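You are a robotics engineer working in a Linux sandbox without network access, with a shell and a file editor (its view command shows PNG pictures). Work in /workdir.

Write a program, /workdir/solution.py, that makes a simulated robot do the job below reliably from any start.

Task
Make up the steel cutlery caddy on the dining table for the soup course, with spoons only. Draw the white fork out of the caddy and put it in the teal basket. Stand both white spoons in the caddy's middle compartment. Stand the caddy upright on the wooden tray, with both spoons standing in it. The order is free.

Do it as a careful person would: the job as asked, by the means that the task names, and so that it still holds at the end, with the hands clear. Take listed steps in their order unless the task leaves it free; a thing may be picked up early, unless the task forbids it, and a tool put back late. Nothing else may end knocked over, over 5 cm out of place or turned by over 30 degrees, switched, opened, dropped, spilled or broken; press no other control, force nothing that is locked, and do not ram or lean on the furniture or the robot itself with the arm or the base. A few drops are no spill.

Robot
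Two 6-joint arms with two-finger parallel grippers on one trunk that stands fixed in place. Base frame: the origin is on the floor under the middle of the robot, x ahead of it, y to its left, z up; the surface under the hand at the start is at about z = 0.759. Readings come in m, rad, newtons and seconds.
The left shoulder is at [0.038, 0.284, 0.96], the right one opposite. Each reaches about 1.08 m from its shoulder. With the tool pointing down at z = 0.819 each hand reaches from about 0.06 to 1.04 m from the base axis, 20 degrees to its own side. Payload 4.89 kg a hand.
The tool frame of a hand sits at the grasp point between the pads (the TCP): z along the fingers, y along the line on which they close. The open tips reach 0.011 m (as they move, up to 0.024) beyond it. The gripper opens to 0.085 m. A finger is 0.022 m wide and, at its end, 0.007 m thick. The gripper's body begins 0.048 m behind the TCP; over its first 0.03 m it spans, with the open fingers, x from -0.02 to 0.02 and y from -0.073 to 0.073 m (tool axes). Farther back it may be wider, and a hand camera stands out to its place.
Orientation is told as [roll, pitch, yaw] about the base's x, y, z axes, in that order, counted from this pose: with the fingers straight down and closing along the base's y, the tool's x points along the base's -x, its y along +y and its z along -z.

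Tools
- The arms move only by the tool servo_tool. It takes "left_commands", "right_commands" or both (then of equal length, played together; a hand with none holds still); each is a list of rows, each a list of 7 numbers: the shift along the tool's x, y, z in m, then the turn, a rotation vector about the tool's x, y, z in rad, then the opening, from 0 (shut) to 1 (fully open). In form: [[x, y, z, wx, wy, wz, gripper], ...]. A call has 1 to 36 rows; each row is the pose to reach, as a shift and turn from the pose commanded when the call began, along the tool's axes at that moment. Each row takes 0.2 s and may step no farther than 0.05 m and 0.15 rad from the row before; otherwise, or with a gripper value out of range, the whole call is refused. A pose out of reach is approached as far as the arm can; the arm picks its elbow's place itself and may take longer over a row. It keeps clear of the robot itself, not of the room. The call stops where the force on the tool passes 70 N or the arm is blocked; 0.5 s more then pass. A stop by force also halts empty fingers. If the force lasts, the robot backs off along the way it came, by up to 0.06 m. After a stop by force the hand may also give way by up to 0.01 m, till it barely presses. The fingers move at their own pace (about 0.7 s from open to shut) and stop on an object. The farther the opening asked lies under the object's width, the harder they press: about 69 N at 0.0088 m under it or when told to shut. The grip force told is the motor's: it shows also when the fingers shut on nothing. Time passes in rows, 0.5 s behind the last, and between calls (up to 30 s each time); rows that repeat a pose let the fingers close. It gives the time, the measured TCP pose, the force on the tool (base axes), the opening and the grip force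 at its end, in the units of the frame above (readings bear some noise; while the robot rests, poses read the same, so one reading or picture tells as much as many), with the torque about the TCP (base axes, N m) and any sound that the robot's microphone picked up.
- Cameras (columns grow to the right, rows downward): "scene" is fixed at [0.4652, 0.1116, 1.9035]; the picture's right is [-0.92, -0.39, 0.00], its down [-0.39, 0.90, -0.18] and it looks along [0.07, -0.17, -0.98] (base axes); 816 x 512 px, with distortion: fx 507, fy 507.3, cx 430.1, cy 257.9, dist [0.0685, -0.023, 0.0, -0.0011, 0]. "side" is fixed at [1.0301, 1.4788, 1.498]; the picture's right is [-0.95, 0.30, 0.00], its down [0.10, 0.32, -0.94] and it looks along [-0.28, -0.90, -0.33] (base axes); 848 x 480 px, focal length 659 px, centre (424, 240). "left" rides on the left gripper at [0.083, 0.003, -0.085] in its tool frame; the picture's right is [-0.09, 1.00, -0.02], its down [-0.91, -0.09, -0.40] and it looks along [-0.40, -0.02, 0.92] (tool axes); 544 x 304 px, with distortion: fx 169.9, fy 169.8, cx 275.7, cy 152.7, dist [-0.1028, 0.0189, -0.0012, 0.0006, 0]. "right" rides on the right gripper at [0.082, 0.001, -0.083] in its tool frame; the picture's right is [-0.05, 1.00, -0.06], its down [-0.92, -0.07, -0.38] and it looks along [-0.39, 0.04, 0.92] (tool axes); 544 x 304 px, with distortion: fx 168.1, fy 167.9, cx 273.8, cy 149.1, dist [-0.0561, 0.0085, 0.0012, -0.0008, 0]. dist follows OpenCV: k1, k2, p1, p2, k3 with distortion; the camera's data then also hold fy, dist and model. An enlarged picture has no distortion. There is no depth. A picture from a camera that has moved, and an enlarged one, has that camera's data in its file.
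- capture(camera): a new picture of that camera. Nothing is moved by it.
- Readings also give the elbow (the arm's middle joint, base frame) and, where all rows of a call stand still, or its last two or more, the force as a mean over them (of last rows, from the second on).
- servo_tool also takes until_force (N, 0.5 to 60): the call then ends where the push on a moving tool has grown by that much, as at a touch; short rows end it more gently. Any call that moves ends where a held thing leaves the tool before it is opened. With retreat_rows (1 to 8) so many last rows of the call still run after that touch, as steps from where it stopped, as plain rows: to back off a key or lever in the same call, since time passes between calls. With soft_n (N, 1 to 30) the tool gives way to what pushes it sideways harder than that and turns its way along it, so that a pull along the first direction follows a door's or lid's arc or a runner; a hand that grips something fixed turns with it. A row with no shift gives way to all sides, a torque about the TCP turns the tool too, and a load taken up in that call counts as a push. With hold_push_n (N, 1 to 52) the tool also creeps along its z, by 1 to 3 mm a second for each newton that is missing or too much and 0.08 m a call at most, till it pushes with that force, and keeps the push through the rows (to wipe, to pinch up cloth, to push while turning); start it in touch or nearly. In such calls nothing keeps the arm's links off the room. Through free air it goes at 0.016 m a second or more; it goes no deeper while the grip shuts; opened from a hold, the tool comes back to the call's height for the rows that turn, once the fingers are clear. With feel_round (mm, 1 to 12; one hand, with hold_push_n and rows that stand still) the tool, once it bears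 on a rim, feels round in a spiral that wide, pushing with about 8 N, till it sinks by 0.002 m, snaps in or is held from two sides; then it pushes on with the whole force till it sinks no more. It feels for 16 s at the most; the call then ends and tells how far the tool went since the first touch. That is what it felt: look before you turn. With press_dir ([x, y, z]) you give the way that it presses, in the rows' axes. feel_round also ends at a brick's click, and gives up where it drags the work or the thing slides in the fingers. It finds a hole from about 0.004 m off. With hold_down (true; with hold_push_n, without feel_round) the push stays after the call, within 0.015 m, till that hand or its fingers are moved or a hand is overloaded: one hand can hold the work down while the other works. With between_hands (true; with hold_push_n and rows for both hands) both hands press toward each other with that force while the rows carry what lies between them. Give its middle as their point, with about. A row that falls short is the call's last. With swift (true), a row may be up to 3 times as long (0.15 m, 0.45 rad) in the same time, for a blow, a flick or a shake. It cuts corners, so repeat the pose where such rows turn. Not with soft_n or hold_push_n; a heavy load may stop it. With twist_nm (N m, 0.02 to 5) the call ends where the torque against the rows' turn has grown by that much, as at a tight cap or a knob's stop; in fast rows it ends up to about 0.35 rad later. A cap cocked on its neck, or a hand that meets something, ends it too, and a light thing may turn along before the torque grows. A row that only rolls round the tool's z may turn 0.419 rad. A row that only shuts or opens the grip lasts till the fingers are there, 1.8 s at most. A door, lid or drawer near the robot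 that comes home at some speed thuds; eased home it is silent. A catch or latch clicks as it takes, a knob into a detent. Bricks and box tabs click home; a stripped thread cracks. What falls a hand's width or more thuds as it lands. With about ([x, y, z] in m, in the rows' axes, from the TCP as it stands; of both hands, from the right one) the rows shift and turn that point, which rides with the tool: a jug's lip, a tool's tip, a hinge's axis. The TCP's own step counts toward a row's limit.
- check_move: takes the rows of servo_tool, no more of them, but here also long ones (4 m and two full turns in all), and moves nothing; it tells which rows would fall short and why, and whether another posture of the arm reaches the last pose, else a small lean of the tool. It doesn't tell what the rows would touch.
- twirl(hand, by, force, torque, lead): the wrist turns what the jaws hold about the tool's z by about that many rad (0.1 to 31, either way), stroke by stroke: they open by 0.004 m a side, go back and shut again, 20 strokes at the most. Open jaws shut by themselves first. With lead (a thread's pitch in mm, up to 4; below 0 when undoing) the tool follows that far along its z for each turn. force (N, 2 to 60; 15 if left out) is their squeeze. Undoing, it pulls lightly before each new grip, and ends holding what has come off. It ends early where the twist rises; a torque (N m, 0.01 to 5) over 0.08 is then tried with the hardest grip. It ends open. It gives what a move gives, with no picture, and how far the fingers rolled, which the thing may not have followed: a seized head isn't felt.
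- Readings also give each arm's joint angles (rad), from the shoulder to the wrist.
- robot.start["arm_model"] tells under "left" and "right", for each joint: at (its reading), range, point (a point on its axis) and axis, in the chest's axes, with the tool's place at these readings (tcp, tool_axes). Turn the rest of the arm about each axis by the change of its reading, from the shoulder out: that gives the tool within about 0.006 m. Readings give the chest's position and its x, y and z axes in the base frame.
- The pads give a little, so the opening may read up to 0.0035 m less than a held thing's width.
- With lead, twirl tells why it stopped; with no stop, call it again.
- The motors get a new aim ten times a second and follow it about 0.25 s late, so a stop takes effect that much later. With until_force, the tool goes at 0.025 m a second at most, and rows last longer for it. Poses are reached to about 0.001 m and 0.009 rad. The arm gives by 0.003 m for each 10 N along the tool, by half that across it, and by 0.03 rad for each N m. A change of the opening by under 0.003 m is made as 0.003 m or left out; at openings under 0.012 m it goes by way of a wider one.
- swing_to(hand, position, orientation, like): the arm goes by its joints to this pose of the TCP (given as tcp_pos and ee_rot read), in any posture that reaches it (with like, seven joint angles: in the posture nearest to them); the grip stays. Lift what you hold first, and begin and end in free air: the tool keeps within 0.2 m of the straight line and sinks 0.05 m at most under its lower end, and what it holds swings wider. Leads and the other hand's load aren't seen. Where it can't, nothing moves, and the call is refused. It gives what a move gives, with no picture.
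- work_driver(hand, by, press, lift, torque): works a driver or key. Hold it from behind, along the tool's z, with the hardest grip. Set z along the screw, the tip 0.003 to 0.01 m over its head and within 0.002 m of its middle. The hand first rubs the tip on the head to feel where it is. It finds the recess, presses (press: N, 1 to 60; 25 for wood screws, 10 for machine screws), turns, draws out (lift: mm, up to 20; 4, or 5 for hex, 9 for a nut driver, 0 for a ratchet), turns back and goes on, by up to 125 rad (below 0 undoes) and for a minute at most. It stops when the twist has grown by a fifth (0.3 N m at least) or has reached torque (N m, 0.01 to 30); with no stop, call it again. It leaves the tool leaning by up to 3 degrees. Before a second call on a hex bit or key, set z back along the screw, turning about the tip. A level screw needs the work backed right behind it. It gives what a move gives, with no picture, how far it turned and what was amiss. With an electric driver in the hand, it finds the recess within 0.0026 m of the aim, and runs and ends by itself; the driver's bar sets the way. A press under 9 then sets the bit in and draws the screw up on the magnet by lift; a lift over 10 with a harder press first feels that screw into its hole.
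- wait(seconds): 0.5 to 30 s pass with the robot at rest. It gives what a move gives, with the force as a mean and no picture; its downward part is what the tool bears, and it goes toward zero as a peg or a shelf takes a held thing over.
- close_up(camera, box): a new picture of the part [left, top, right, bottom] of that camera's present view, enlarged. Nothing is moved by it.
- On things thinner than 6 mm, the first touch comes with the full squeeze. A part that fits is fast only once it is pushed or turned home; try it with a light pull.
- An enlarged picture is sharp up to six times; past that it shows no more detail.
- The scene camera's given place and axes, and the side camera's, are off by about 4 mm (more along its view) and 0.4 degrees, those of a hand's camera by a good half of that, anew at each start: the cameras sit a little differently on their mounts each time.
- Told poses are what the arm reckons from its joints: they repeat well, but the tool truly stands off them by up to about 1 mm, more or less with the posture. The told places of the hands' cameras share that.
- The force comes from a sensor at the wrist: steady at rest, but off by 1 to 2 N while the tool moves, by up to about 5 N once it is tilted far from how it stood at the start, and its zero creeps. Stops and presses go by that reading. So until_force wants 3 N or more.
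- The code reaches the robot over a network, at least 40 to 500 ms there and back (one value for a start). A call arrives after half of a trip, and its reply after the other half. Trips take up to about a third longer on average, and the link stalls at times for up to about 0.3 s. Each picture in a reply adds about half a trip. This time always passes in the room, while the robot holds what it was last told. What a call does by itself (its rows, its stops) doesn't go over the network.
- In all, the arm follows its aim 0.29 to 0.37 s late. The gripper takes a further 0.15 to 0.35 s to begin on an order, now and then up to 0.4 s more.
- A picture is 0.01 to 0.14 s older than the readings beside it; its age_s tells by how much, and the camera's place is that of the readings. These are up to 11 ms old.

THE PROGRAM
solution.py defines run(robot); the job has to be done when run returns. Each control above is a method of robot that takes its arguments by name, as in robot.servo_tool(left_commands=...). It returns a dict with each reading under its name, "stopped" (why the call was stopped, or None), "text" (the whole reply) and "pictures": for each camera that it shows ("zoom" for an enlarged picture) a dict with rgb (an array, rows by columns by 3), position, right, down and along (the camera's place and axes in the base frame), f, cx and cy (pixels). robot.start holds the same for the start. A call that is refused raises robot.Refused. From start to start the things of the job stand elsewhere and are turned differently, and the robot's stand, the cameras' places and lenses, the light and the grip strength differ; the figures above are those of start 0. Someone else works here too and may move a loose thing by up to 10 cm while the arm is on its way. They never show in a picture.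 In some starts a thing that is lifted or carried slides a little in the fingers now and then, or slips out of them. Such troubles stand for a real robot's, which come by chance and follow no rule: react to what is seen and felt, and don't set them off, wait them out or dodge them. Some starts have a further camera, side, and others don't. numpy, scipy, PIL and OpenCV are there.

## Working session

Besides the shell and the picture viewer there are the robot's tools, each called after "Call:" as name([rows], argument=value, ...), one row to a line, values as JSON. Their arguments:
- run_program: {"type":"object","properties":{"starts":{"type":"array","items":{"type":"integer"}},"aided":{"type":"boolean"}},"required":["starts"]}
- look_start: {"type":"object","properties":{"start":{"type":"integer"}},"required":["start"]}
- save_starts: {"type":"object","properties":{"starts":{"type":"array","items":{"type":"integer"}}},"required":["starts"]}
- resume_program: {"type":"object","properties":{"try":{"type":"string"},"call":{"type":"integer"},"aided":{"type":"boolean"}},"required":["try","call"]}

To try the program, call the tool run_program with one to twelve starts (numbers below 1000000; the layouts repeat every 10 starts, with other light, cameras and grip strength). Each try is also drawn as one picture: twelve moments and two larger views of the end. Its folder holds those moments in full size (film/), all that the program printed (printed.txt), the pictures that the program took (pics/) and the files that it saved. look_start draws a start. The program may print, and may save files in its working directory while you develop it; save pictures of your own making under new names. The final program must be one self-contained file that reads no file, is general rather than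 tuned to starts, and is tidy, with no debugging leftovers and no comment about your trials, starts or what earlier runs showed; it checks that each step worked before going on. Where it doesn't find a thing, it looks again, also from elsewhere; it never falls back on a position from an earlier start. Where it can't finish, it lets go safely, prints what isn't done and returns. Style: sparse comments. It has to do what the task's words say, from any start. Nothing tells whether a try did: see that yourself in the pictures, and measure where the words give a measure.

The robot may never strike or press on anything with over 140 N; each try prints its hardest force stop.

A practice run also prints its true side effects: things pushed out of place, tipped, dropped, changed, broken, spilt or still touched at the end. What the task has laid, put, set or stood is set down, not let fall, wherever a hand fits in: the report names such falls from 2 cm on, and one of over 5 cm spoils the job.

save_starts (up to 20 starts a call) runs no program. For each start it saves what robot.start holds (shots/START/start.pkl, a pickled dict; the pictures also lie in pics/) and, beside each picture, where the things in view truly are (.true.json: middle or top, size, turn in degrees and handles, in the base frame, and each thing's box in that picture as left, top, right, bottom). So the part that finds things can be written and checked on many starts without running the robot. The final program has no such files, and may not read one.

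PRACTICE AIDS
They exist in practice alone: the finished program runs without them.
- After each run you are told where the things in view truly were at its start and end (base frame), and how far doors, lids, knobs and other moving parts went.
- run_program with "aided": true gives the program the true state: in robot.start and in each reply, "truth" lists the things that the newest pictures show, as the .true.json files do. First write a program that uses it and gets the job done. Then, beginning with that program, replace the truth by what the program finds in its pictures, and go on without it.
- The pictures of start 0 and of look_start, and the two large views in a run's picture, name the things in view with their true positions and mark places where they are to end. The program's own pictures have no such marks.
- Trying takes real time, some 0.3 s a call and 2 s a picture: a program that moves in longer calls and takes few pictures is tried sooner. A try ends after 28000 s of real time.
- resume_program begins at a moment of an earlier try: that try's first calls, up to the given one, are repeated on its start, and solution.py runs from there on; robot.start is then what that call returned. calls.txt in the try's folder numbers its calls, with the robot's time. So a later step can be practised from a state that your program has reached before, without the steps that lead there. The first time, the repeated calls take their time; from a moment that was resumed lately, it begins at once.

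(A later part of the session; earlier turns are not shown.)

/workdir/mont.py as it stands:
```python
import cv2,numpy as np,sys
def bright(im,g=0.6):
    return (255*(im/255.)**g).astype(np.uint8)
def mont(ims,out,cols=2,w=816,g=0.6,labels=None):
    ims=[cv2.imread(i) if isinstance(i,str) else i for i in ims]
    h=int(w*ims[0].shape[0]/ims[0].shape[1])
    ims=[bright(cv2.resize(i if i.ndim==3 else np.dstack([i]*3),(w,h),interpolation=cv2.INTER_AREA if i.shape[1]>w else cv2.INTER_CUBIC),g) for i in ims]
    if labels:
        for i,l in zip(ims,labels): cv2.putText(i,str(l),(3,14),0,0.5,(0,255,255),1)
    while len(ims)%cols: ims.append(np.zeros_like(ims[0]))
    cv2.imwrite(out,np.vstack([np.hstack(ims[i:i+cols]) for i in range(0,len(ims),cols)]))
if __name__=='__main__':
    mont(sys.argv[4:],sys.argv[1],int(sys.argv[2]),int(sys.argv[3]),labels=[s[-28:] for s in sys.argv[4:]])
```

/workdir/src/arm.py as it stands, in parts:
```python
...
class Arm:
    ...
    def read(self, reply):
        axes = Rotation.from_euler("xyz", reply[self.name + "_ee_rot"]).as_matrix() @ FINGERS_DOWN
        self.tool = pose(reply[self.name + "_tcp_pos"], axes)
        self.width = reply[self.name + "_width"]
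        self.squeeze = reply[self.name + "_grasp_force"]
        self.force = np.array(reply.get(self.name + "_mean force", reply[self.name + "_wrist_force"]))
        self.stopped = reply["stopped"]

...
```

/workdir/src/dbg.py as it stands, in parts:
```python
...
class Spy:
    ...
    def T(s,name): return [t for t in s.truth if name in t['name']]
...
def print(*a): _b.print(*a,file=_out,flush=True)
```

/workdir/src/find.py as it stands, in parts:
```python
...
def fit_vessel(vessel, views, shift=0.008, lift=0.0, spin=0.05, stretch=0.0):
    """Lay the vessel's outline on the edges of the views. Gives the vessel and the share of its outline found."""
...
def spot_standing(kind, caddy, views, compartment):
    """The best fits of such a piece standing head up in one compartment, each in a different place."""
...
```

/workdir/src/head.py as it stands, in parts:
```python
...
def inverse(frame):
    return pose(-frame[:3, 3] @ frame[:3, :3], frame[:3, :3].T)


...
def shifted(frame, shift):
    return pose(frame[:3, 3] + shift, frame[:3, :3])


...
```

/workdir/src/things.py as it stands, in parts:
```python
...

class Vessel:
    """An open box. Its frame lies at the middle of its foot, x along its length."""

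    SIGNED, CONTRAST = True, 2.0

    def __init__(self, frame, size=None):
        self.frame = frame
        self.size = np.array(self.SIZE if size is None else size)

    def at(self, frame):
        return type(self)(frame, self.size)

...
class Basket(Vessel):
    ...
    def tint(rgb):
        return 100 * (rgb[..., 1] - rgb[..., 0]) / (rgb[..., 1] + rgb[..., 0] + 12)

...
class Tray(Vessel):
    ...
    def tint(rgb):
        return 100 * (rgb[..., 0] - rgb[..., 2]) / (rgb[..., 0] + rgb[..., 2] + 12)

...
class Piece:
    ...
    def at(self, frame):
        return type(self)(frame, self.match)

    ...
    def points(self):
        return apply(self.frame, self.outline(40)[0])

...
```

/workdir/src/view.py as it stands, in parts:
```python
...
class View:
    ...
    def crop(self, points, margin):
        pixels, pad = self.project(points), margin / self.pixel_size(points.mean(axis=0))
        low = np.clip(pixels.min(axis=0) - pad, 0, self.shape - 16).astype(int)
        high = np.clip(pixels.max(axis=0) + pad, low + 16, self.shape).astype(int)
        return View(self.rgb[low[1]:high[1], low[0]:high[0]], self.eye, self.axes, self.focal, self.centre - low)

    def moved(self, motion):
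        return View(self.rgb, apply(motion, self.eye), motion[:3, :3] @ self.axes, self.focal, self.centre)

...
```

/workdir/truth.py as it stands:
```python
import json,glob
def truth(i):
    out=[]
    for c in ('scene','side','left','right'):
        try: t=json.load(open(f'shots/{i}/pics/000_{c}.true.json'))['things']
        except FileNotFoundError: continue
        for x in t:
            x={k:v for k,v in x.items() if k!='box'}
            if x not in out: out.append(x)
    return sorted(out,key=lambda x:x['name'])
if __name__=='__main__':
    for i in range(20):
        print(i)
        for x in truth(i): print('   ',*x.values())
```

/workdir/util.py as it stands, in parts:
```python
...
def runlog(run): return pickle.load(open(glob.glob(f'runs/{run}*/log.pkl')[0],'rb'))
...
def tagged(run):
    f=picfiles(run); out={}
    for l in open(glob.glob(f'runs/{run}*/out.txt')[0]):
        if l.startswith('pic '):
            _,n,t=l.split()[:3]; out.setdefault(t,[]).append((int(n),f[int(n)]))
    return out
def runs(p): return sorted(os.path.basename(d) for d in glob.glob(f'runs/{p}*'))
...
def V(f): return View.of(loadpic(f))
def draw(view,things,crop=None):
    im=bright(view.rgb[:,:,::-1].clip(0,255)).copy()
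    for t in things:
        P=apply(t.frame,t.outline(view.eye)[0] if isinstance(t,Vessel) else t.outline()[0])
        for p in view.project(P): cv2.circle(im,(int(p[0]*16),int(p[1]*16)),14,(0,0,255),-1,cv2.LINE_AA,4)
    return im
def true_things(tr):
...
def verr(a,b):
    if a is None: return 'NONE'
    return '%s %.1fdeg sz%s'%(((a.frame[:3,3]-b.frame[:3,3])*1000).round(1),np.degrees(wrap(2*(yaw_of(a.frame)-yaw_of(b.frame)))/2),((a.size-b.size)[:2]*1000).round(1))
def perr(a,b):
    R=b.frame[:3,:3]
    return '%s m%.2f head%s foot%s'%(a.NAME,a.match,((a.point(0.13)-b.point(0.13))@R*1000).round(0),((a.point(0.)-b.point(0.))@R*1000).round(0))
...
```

```bash
cd /workdir; python3 - <<'E'
s=open('src/things.py').read()
s=s.replace("return 100 * (rgb[..., 0] - rgb[..., 2]) / (rgb[..., 0] + rgb[..., 2] + 12)","return np.clip(colour_balance(rgb, 0, 2), 0, 24)")
s=s.replace("return 100 * (rgb[..., 1] - rgb[..., 0]) / (rgb[..., 1] + rgb[..., 0] + 12)","return np.clip(colour_balance(rgb, 1, 0), 0, 32)")
s=s.replace('''

class Vessel:''','''

def colour_balance(rgb, more, less):
    return 100 * (rgb[..., more] - rgb[..., less]) / (rgb[..., more] + rgb[..., less] + 12)


class Vessel:''')
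open('src/things.py','w').write(s)
E
cat > t2.py <<'E'
from util import *
import time
ims=[]
for r in runs('006'):
    t=tagged(r); T=true_things(runlog(r)[0][3]['truth']); zt=T['caddy'].frame[2,3]
    hv=[V(f) for n,f in t['caddyhand']]; sv=V(t['caddyscene'][0][1])
    off=lambda v:v.at(shifted(v.frame,(.008,-.007,.006)))
    C,q=fit_vessel(off(T['caddy']),hv,.008,.008,.03,.01)
    print(r,'C2',verr(C,T['caddy']),'%.2f'%q,'| C1',*[verr(fit_vessel(off(T['caddy']),[v],.008,.008,.03)[0],T['caddy'])[:-10] for v in hv])
    bv=V(t['basket'][0][1]); B,q=fit_vessel(off(T['basket']),[bv],.008,.008,.03)
    yv=V(t['tray'][0][1]); Y,q2=fit_vessel(Tray(shifted(T['tray'].frame,(.008,.008,0))),[yv],.008,0,.03,.04)
    print('    B',verr(B,T['basket']),'%.2f'%q,'Y',verr(Y,T['tray']),'%.2f'%q2)
    vs=[v.moved(C.frame@inverse(fit_vessel(C,[v],.008,.002,.02)[0].frame)) for v in hv+[sv]]
    t0=time.time(); res=[spot_standing(k,C,vs,c)[0] for k in (Fork,Spoon) for c in (1,0,-1)]
    F=res[0][1]; F0=F.at(T['caddy'].frame@inverse(C.frame)@F.frame)
    print('    ',['%.2f/%.2f'%(e,p.match) for e,p in res],perr(F0,T['fork']),'%.1fs'%(time.time()-t0))
    ims+=[draw(v.crop(F.points(),.02),[C,F]) for v in (vs[0],vs[-1])]+[draw(bv,[B])]
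mont([cv2.resize(i,(400,260)) for i in ims[:18]],'v/a.png',6,310,1)
E
python3 t2.py
```

```text
006_start20 C2 [-4.1  1.8 -0.7] 0.2deg sz[0.3 0. ] 0.90 | C1 [-4.   1.5  0.6] 0.3deg [-3.8  1.8 -1.8] 0.2deg
    B [-3.1  3.   0.4] 0.0deg sz[0. 0.] 0.97 Y [-2.6 -4.1  0. ] -0.1deg sz[ 1.  -0.8] 0.98
     ['0.20/0.71', '0.03/0.40', '0.01/0.36', '0.09/0.52', '0.09/0.59', '0.03/0.46'] fork m0.71 head[-2. -0. -2.] foot[-2.  0.  2.] 6.2s
006_start21 C2 [ 0.6  1.2 -3.6] -0.1deg sz[-0.1 -0.3] 0.94 | C1 [ 0.6  1.4 -4. ] -0.1deg
    B [ 0.5  0.8 -4. ] -0.4deg sz[0. 0.] 0.98 Y [3.3 2.  0. ] 0.1deg sz[-0.6 -5.2] 0.94
     ['0.10/0.61', '0.11/0.58', '0.05/0.49', '0.08/0.80', '0.10/0.86', '0.10/0.81'] fork m0.61 head[-2. 31. -5.] foot[ 14. -19. -41.] 4.2s
006_start22 C2 [ 0.2  3.7 -0.6] 0.2deg sz[1.8 0.7] 0.92 | C1 [1.  3.8 1.4] 0.3deg [-0.7  3.4  1.6] 0.2deg
    B [-0.7  3.7  2.8] -0.2deg sz[0. 0.] 0.89 Y [0.5 1.9 0. ] 0.0deg sz[-2.2 -0.6] 0.93
     ['0.16/0.65', '-0.01/0.33', '-0.03/0.29', '0.08/0.51', '0.04/0.47', '0.02/0.41'] fork m0.65 head[-2. -1. -1.] foot[-2. -0.  2.] 6.0s
006_start23 C2 [ 0.6 -0.7 -1.7] -0.2deg sz[1.6 0.7] 0.94 | C1 [-0.2 -0.8  0.1] -0.1deg [ 1.4 -0.3  0.3] -0.2deg
    B [ 1.  -1.3  1. ] 0.6deg sz[0. 0.] 0.97 Y [ 1.5 -0.8  0. ] 0.1deg sz[1.1 2.2] 0.92
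     ['0.15/0.63', '-0.02/0.30', '0.01/0.36', '0.05/0.46', '0.04/0.45', '-0.02/0.29'] fork m0.63 head[-0. -1. -3.] foot[-0. -4. -0.] 5.9s
006_start24 C2 [ 1.5  3.4 -1.1] -0.5deg sz[1.5 0.6] 0.93 | C1 [2.2 2.8 1. ] -0.5deg [0.9 3.8 0.6] -0.5deg
    B [1.4 3.4 1.1] -0.1deg sz[0. 0.] 0.99 Y [5.  0.5 0. ] -0.1deg sz[2.9 4.1] 0.84
     ['0.14/0.68', '0.05/0.44', '0.00/0.35', '0.07/0.52', '0.06/0.54', '0.01/0.39'] fork m0.68 head[-1. -0. -1.] foot[-1. -1.  1.] 5.9s
006_start25 C2 [ 0.4 -2.7  0. ] -0.5deg sz[-3.2 -1.7] 0.92 | C1 [ 0.8 -0.9 -5.1] -0.4deg [ 0.  -4.2 -3.7] -0.5deg
    B [ 0.6 -1.8 -4.7] -0.3deg sz[0. 0.] 0.99 Y [-2.3 -1.9  0. ] -0.2deg sz[-9.3 -4.8] 0.97
     ['0.17/0.75', '0.04/0.44', '-0.02/0.31', '0.10/0.60', '0.04/0.46', '0.01/0.37'] fork m0.75 head[-1.  1.  0.] foot[-1.  1. -0.] 5.7s
006_start26 C2 [-3.7  2.7 -0.8] -0.6deg sz[2.2 0.9] 0.93 | C1 [-3.1  3.6  1.8] -0.6deg [-4.3  1.8  1.9] -0.5deg
    B [-2.7  2.9  2.1] -0.4deg sz[0. 0.] 0.99 Y [0.7 5.1 0. ] -0.2deg sz[ 2.7 -1.2] 0.85
     ['0.17/0.66', '0.05/0.44', '-0.03/0.28', '0.08/0.51', '0.04/0.46', '0.03/0.43'] fork m0.66 head[-1. -1. -0.] foot[-1. -1.  2.] 5.6s
006_start27 C2 [-2.6 -1.7 -0.3] -0.4deg sz[-0.3 -0.1] 0.88 | C1 [-2.3 -1.3  0.9] -0.4deg [-2.3 -1.5 -1.6] -0.5deg
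    B [-1.8 -1.2  0.4] -0.1deg sz[0. 0.] 0.97 Y [ 3.6 -2.1  0. ] 0.1deg sz[3.2 5.3] 0.88
     ['0.15/0.70', '0.06/0.46', '0.05/0.43', '0.07/0.54', '0.07/0.55', '0.04/0.47'] fork m0.70 head[-1.  1. -1.] foot[-1.  0.  1.] 5.7s
006_start28 C2 [ 0.5  0.  -1.5] 0.2deg sz[-0.9 -1. ] 0.94 | C1 [ 0.9  0.5 -3.3] 0.2deg [ 0.2 -0.6 -3.3] 0.2deg
    B [-0.2 -0.1 -2.1] 0.3deg sz[0. 0.] 0.94 Y [0.6 1.4 0. ] -0.1deg sz[-4.7  0. ] 0.93
     ['0.18/0.71', '0.02/0.39', '0.05/0.46', '0.07/0.52', '0.08/0.57', '0.06/0.52'] fork m0.71 head[-2. -1. -0.] foot[-2. -1.  2.] 5.9s
006_start9 C2 [-1.3  0.  -5.6] 0.1deg sz[2. 1.] 0.93 | C1 [-1.4 -1.  -3. ] 0.1deg [-1.1  1.1 -2.7] -0.0deg
    B [-1.4  1.3 -1.5] -0.3deg sz[0. 0.] 0.94 Y [-0.2  3.2  0. ] 0.4deg sz[-1.7  1.9] 0.90
     ['0.21/0.74', '0.02/0.38', '-0.02/0.29', '0.08/0.51', '0.08/0.57', '0.02/0.42'] fork m0.74 head[-1. -1.  0.] foot[-1. -1.  1.] 6.3s
```

View /workdir/v/a.png

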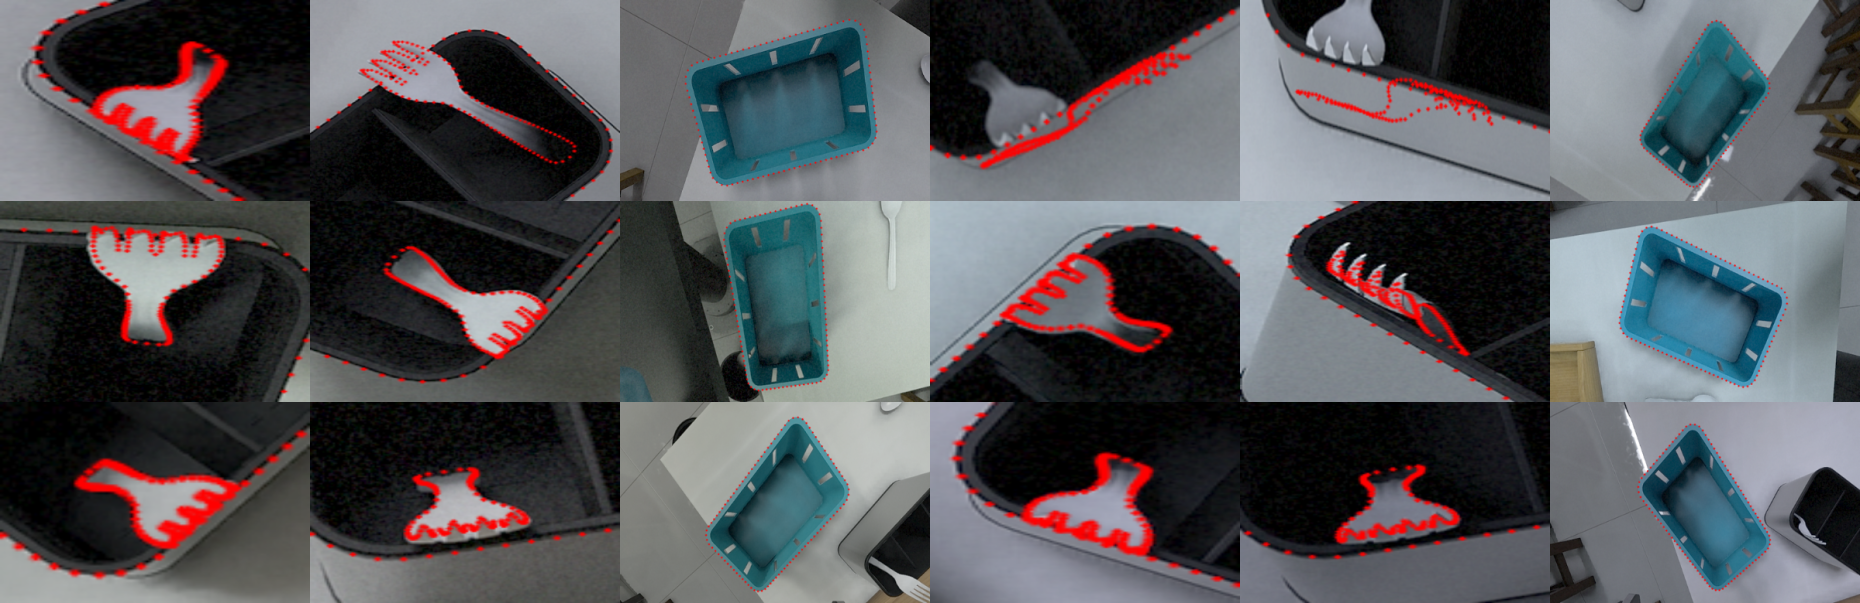

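```bash
cd /workdir && ls -la . src runs && cat src/head.py src/things.py
```

```text
.:
total 80
drwxr-xr-x  8 agent agent  4096 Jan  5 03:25 .
drwxr-xr-x 22 root  root   4096 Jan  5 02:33 ..
-rw-r--r--  1 agent agent   793 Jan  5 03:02 mont.py
drwxr-xr-x  2 agent agent  4096 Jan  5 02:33 pics
drwxr-xr-x 16 agent agent  4096 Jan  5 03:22 runs
drwxr-xr-x 22 agent agent  4096 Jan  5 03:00 shots
-rw-r--r--  1 agent agent 23519 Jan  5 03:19 solution.py
drwxr-xr-x  2 agent agent  4096 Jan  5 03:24 src
drwxr-xr-x  3 agent agent  4096 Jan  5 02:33 start0
-rw-r--r--  1 agent agent   718 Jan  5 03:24 t1.py
-rw-r--r--  1 agent agent  1247 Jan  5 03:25 t2.py
-rw-r--r--  1 agent agent   489 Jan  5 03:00 truth.py
-rw-r--r--  1 agent agent  4539 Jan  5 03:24 util.py
drwxr-xr-x  2 agent agent  4096 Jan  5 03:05 v

runs:
total 64
drwxr-xr-x 16 agent agent 4096 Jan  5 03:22 .
drwxr-xr-x  8 agent agent 4096 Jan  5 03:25 ..
drwxr-xr-x  4 agent agent 4096 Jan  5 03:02 002_start1
drwxr-xr-x  4 agent agent 4096 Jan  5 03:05 003_start0
drwxr-xr-x  4 agent agent 4096 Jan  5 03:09 004_start0
drwxr-xr-x  4 agent agent 4096 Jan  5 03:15 005_start0
drwxr-xr-x  4 agent agent 4096 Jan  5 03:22 006_start20
drwxr-xr-x  4 agent agent 4096 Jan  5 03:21 006_start21
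drwxr-xr-x  4 agent agent 4096 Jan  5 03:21 006_start22
drwxr-xr-x  4 agent agent 4096 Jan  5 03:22 006_start23
drwxr-xr-x  4 agent agent 4096 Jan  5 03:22 006_start24
drwxr-xr-x  4 agent agent 4096 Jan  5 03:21 006_start25
drwxr-xr-x  4 agent agent 4096 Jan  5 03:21 006_start26
drwxr-xr-x  4 agent agent 4096 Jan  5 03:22 006_start27
drwxr-xr-x  4 agent agent 4096 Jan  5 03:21 006_start28
drwxr-xr-x  4 agent agent 4096 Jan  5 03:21 006_start9

src:
total 80
drwxr-xr-x 2 agent agent  4096 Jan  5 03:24 .
drwxr-xr-x 8 agent agent  4096 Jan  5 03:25 ..
-rw-r--r-- 1 agent agent  5424 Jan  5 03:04 arm.py
-rw-r--r-- 1 agent agent  1052 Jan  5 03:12 dbg.py
-rw-r--r-- 1 agent agent  1428 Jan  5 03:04 e1.py
-rw-r--r-- 1 agent agent  4795 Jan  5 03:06 e2.py
-rw-r--r-- 1 agent agent  4953 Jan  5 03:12 e3.py
-rw-r--r-- 1 agent agent  2093 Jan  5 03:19 e4.py
-rw-r--r-- 1 agent agent  9231 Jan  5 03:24 find.py
-rw-r--r-- 1 agent agent  1832 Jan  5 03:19 head.py
-rw-r--r-- 1 agent agent 10720 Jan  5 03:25 things.py
-rw-r--r-- 1 agent agent  7024 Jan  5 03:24 view.py
"""Make up the cutlery caddy: fork into the basket, spoons into the middle compartment, caddy onto the tray."""
import functools
import itertools

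import cv2
import numpy as np
from scipy import ndimage
from scipy.spatial.transform import Rotation

UP = np.array([0.0, 0.0, 1.0])
FINGERS_DOWN = np.diag([-1.0, 1.0, -1.0])
FULL_OPEN = 0.085
rad = np.radians


class Setback(Exception):
    """A step did not work out; the table has to be looked over again."""


# ---------------------------------------------------------------- geometry

def unit(v):
    return v / (np.linalg.norm(v, axis=-1, keepdims=True) + 1e-12)


def turn(vector):
    return cv2.Rodrigues(np.asarray(vector, float))[0]


def turn_vector(matrix):
    return Rotation.from_matrix(matrix).as_rotvec()


def wrap(angle):
    return (angle + np.pi) % (2 * np.pi) - np.pi


def heading(angle):
    return np.array([np.cos(angle), np.sin(angle), 0.0])


def pose(position=(0, 0, 0), axes=np.eye(3)):
    out = np.eye(4)
    out[:3, :3], out[:3, 3] = axes, position
    return out


def flat_pose(x, y, z, yaw):
    return pose((x, y, z), turn(UP * yaw))


def yaw_of(frame):
    return np.arctan2(frame[1, 0], frame[0, 0])


def inverse(frame):
    return pose(-frame[:3, 3] @ frame[:3, :3], frame[:3, :3].T)


def apply(frame, points):
    return np.asarray(points) @ frame[:3, :3].T + frame[:3, 3]


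def shifted(frame, shift):
    return pose(frame[:3, 3] + shift, frame[:3, :3])


def backed(tool, distance):
    return shifted(tool, -distance * tool[:3, 2])


def tool_axes(yaw, lean=(0, 0, 0)):
    return turn(lean) @ turn(UP * yaw) @ FINGERS_DOWN


def yaw_and_lean(axes):
    hinge = np.array([axes[1, 2], -axes[0, 2], 0.0])
    lean = unit(hinge) * np.arctan2(np.linalg.norm(hinge), -axes[2, 2])
    return yaw_of(turn(-lean) @ axes @ FINGERS_DOWN), lean


def chain(start, end, radius, count):
    """Balls (x, y, z, radius) along a line."""
    return np.column_stack([np.linspace(start, end, count), np.full(count, radius)])


def place_balls(frame, balls):
    return np.column_stack([apply(frame, balls[:, :3]), balls[:, 3]])


def beyond(*overhangs):
    """Signed distance to a block, from how far a point lies past each of its faces."""
    overhangs = np.array(overhangs)
    return np.linalg.norm(np.maximum(overhangs, 0), axis=0) + np.minimum(overhangs.max(axis=0), 0)


# ---------------------------------------------------------------- the things

def brightness(rgb):
    return rgb.mean(axis=-1)


def colour_balance(rgb, more, less):
    return 100 * (rgb[..., more] - rgb[..., less]) / (rgb[..., more] + rgb[..., less] + 12)


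class Vessel:
    """An open box. Its frame lies at the middle of its foot, x along its length."""

    SIGNED, CONTRAST = True, 2.0

    def __init__(self, frame, size=None):
        self.frame = frame
        self.size = np.array(self.SIZE if size is None else size)

    def at(self, frame):
        return type(self)(frame, self.size)

    def outside(self, local):
        """How far points of its own frame lie outside its outline, seen from above."""
        half = self.size / 2 - self.CORNER
        return beyond(np.abs(local[..., 0]) - half[0], np.abs(local[..., 1]) - half[1]) - self.CORNER

    def covers(self, points, margin=0.0):
        return self.outside(apply(inverse(self.frame), points)) < margin

    def rim_height(self, local):
        return np.full(len(local), self.size[2])

    def distance(self, points):
        local = apply(inverse(self.frame), points)
        outside = self.outside(local)
        return beyond(np.abs(outside + self.WALL / 2) - self.WALL / 2, local[:, 2] - self.rim_height(local))

    def rim(self, count=96, inset=0.0):
        """Points round the rim in its own frame, counter-clockwise."""
        half, radius = self.size / 2 - self.CORNER, self.CORNER - inset
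        path = np.array([half * np.sign(heading(rad(quarter + 45))) + radius * heading(rad(quarter + step))
                         for quarter in range(0, 360, 90) for step in range(0, 91, 10)])
        points = resample(path, count)
        points[:, 2] = self.rim_height(points)
        return points

    def outline(self, eye):
        """Where its colour ends as seen from the eye: at the rim, or lower on the walls that face the eye."""
        top, low = self.rim(), self.rim(inset=self.LIP)
        low[:, 2] = self.size[2] - self.SKIRT
        along = tangents(top * (1, 1, 0))
        outward = np.cross(along, UP)
        sight = apply(inverse(self.frame), eye) - top
        facing = np.sum(outward * sight, axis=1) / sight[:, 2] > self.LIP / self.SKIRT
        return np.where(facing[:, None], low, top), along

    def corners(self, margin=0.0, low=0.0, high=0.0):
        half = self.size / 2 + margin
        box = itertools.product((-half[0], half[0]), (-half[1], half[1]), (low, self.size[2] + high))
        return apply(self.frame, list(box))

    def strayed(self, other):
        return np.linalg.norm(self.corners() - self.at(other.frame).corners(), axis=1).max()


class Caddy(Vessel):
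    NAME = "caddy"
    SIZE, CORNER, WALL, FLOOR, SKIRT, LIP = (0.184, 0.090, 0.125), 0.022, 0.0045, 0.009, 0.006, 0.0
    DIVIDER, DIVIDER_DROP = 0.0285, 0.012

    @staticmethod
    def tint(rgb):
        grey = brightness(rgb)
        return -60 * np.sqrt(np.maximum(grey / np.percentile(grey, 92), 0.12))

    @staticmethod
    def mask(rgb):
        grey = brightness(rgb)
        return grey < 0.2 * np.percentile(grey[::4, ::4], 90)

    def distance(self, points):
        local = apply(inverse(self.frame), points)
        divider = beyond(np.abs(np.abs(local[:, 0]) - self.DIVIDER) - 0.0015, np.abs(local[:, 1]) - self.size[1] / 2,
                         local[:, 2] - self.size[2] + self.DIVIDER_DROP)
        return np.minimum(super().distance(points), divider)

    def compartment(self, local):
        """-1 or 1 for the ends, 0 for the middle."""
        return np.sign(local[..., 0]) * (np.abs(local[..., 0]) > self.DIVIDER)

    def shows(self, local, eye):
        """Whether points of its own frame can be seen from the eye, past its walls and dividers."""
        sight = apply(inverse(self.frame), eye) - local
        sight = sight / sight[..., 2:]
        depth = self.size[2] - local[..., 2:]
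        through_rim = (depth[..., 0] < 0) | (self.outside(local + sight * depth) < -self.WALL)
        over_dividers = local + sight * np.maximum(depth - self.DIVIDER_DROP, 0)
        return through_rim & (self.compartment(over_dividers) == self.compartment(local))

    def balls(self):
        ring = self.rim(48, 0.005)[:, :2]
        return np.array([[*p, z, 0.005] for z in np.linspace(0.005, self.size[2] - 0.005, 4) for p in ring])


class Basket(Vessel):
    NAME = "basket"
    SIZE, CORNER, WALL, FLOOR, SKIRT, LIP = (0.208, 0.128, 0.115), 0.019, 0.0065, 0.004, 0.112, 0.004

    @staticmethod
    def tint(rgb):
        return np.clip(colour_balance(rgb, 1, 0), 0, 32)

    @staticmethod
    def mask(rgb):
        return (Basket.tint(rgb) > 14) & (rgb[..., 2] > 0.8 * rgb[..., 1]) & (rgb[..., 2] < 1.55 * rgb[..., 1])


class Tray(Vessel):
    NAME = "tray"
    SIZE, CORNER, WALL, FLOOR, SKIRT, LIP = (0.46, 0.305, 0.04), 0.002, 0.011, 0.009, 0.04, 0.0
    HANDLE = 0.018

    @staticmethod
    def tint(rgb):
        return np.clip(colour_balance(rgb, 0, 2), 0, 24)

    @staticmethod
    def mask(rgb):
        return Tray.tint(rgb) > 16

    def rim_height(self, local):
        at_end = np.abs(local[:, 0]) > self.size[0] / 2 - 0.05
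        return self.size[2] + self.HANDLE * at_end * np.clip((self.size[1] / 2 - np.abs(local[:, 1])) / 0.07, 0, 1)


def resample(path, count):
    """Evenly spaced points on a closed path."""
    path = np.vstack([path, path[:1]])
    length = np.concatenate([[0], np.cumsum(np.linalg.norm(np.diff(path, axis=0), axis=1))])
    marks = np.linspace(0, length[-1], count, endpoint=False)
    return np.column_stack([np.interp(marks, length, column) for column in path.T])


def tangents(path):
    return unit(np.roll(path, -1, axis=0) - np.roll(path, 1, axis=0))


class Piece:
    """A piece of cutlery. Its frame lies under the end of its handle, x towards its head, z out of its hollow side.

    EDGE is half of its outline and ARCH the height of that outline, both in mm from the handle's end.
    """

    SIGNED, CONTRAST = False, 0.3
    tint = staticmethod(brightness)

    def __init__(self, frame, match=0.0):
        self.frame, self.match = frame, match

    def at(self, frame):
        return type(self)(frame, self.match)

    @classmethod
    def spine(cls, along):
        along = np.asarray(along)
        return np.stack([along, 0 * along, np.interp(along, *np.transpose(cls.ARCH) / 1000)], axis=-1)

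    @classmethod
    def width(cls, along):
        edge = np.array(cls.EDGE) / 1000
        return 2 * np.interp(along, *edge[:edge[:, 0].argmax() + 1].T)

    @classmethod
    def outline(cls, count=140):
        half = np.array(cls.EDGE) / 1000
        flat = resample(np.vstack([half, half[::-1] * (1, -1)]), count)
        points = cls.spine(flat[:, 0]) + np.outer(flat[:, 1], (0, 1, 0))
        return points, tangents(points)

    @classmethod
    def balls(cls):
        return np.column_stack([np.vstack([cls.outline(70)[0], (cls.HEAD, 0, 0.0012)]), np.full(71, 0.0012)])

    @classmethod
    def face_down(cls):
        """Its frame when it lies hollow side down, in the frame that it has hollow side up."""
        axes = turn((0, cls.FACE_DOWN_SLOPE, 0)) @ np.diag([1.0, -1.0, -1.0])
        return pose((0, 0, 0.0012 - (cls.outline()[0] @ axes[2]).min()), axes)

    def point(self, along):
        return apply(self.frame, self.spine(along))

    def points(self):
        return apply(self.frame, self.outline(40)[0])

    def distance(self, points):
        local = apply(inverse(self.frame), points)
        along = np.clip(local[:, 0], 0, self.LENGTH)
        gap = np.abs(local - self.spine(along))
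        return beyond(gap[:, 0], gap[:, 1] - self.width(along) / 2, gap[:, 2] - 0.0015)


class Spoon(Piece):
    NAME = "spoon"
    LENGTH, HEAD, FACE_DOWN_SLOPE = 0.157, 0.130, -0.097
    EDGE = ((0, 0), (1.5, 3.5), (4, 5.4), (8, 6.3), (15, 6.4), (35, 6), (60, 5), (85, 3.9), (98, 4), (103, 4.7),
            (107, 7.5), (112, 12), (116, 14.3), (120, 15.8), (125, 16.8), (130, 17.1), (138, 16.2), (146, 13),
            (153, 7.8), (156, 3.5), (157, 0))
    ARCH = ((0, 1.2), (16, 2), (41, 4.8), (66, 7.9), (85, 9.6), (97, 9.7), (106, 9.1), (130, 10), (157, 11.1))


class Fork(Piece):
    NAME = "fork"
    LENGTH, HEAD, FACE_DOWN_SLOPE = 0.164, 0.130, -0.088
    EDGE = ((0, 0), (1.5, 3.8), (4, 5.7), (9, 6.6), (15, 6.7), (35, 6.2), (60, 5), (85, 3.7), (95, 3.7), (103, 4.6),
            (108, 7.2), (114, 10.2), (121, 11.9), (130, 12.3), (140, 11.7), (152, 10.7), (164, 8.7), (150, 7.2),
            (128, 7.3), (128, 5.6), (150, 4.8), (164, 2.8), (150, 1.1), (128, 0.8))
    ARCH = ((0, 1.8), (30, 3.7), (60, 7.3), (85, 9.4), (97, 9.1), (105, 6.4), (118, 4), (128, 3.4), (140, 3.6),
            (153, 5.8), (164, 10.7))


def tip_reach(opening):
    """How far the finger tips stand out beyond the TCP."""
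    return np.sqrt(0.057 ** 2 - (opening / 2 - 0.006) ** 2) - 0.033


@functools.lru_cache(maxsize=None)
def hand_balls(opening):
    """The gripper and its camera as balls in the tool frame."""
    half, tip = opening / 2, tip_reach(opening)
    knuckle = [np.interp(opening, (0, 0.035, 0.085), v) for v in ((0.056, 0.061, 0.063), (-0.064, -0.073, -0.088))]
    finger = [chain((x, half + 0.0035, tip - inset), (x, half + 0.0035, tip - 0.036), 0.0035, 8)
              for x, inset in ((0.0025, 0.0035), (0.0075, 0.004))]
    finger += [chain((0.004, half + 0.009, tip - 0.011), (0.004, half + 0.009, tip - 0.04), 0.0045, 6),
               chain((0.007, half + 0.007, tip - 0.045), (0.007, half + 0.026, tip - 0.051), 0.006, 4),
               chain((0.01, half + 0.007, tip - 0.052), (0.014, 0.013, -0.077), 0.0065, 7),
               chain((0.0075, half + 0.026, tip - 0.051), (0.0075, *knuckle), 0.006, 9),
               chain((0, 0.01, -0.064), (0, 0.027, -0.083), 0.015, 3)]
    body = [[*(0.0275 * heading(a) - 0.112 * UP), 0.01] for a in np.arange(0, 6.2, 0.45)]
    return np.vstack([np.vstack(finger) * (x, y, 1, 1) for x in (1, -1) for y in (1, -1)] + [
        body, chain((0, 0, -0.14), (0, 0, -0.26), 0.041, 7), chain((-0.04, 0, -0.097), (-0.04, 0, -0.107), 0.023, 2),
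        chain((0.045, 0, -0.118), (0.065, 0, -0.108), 0.009, 3), [[0.081, 0, -0.1, 0.022]]])
```

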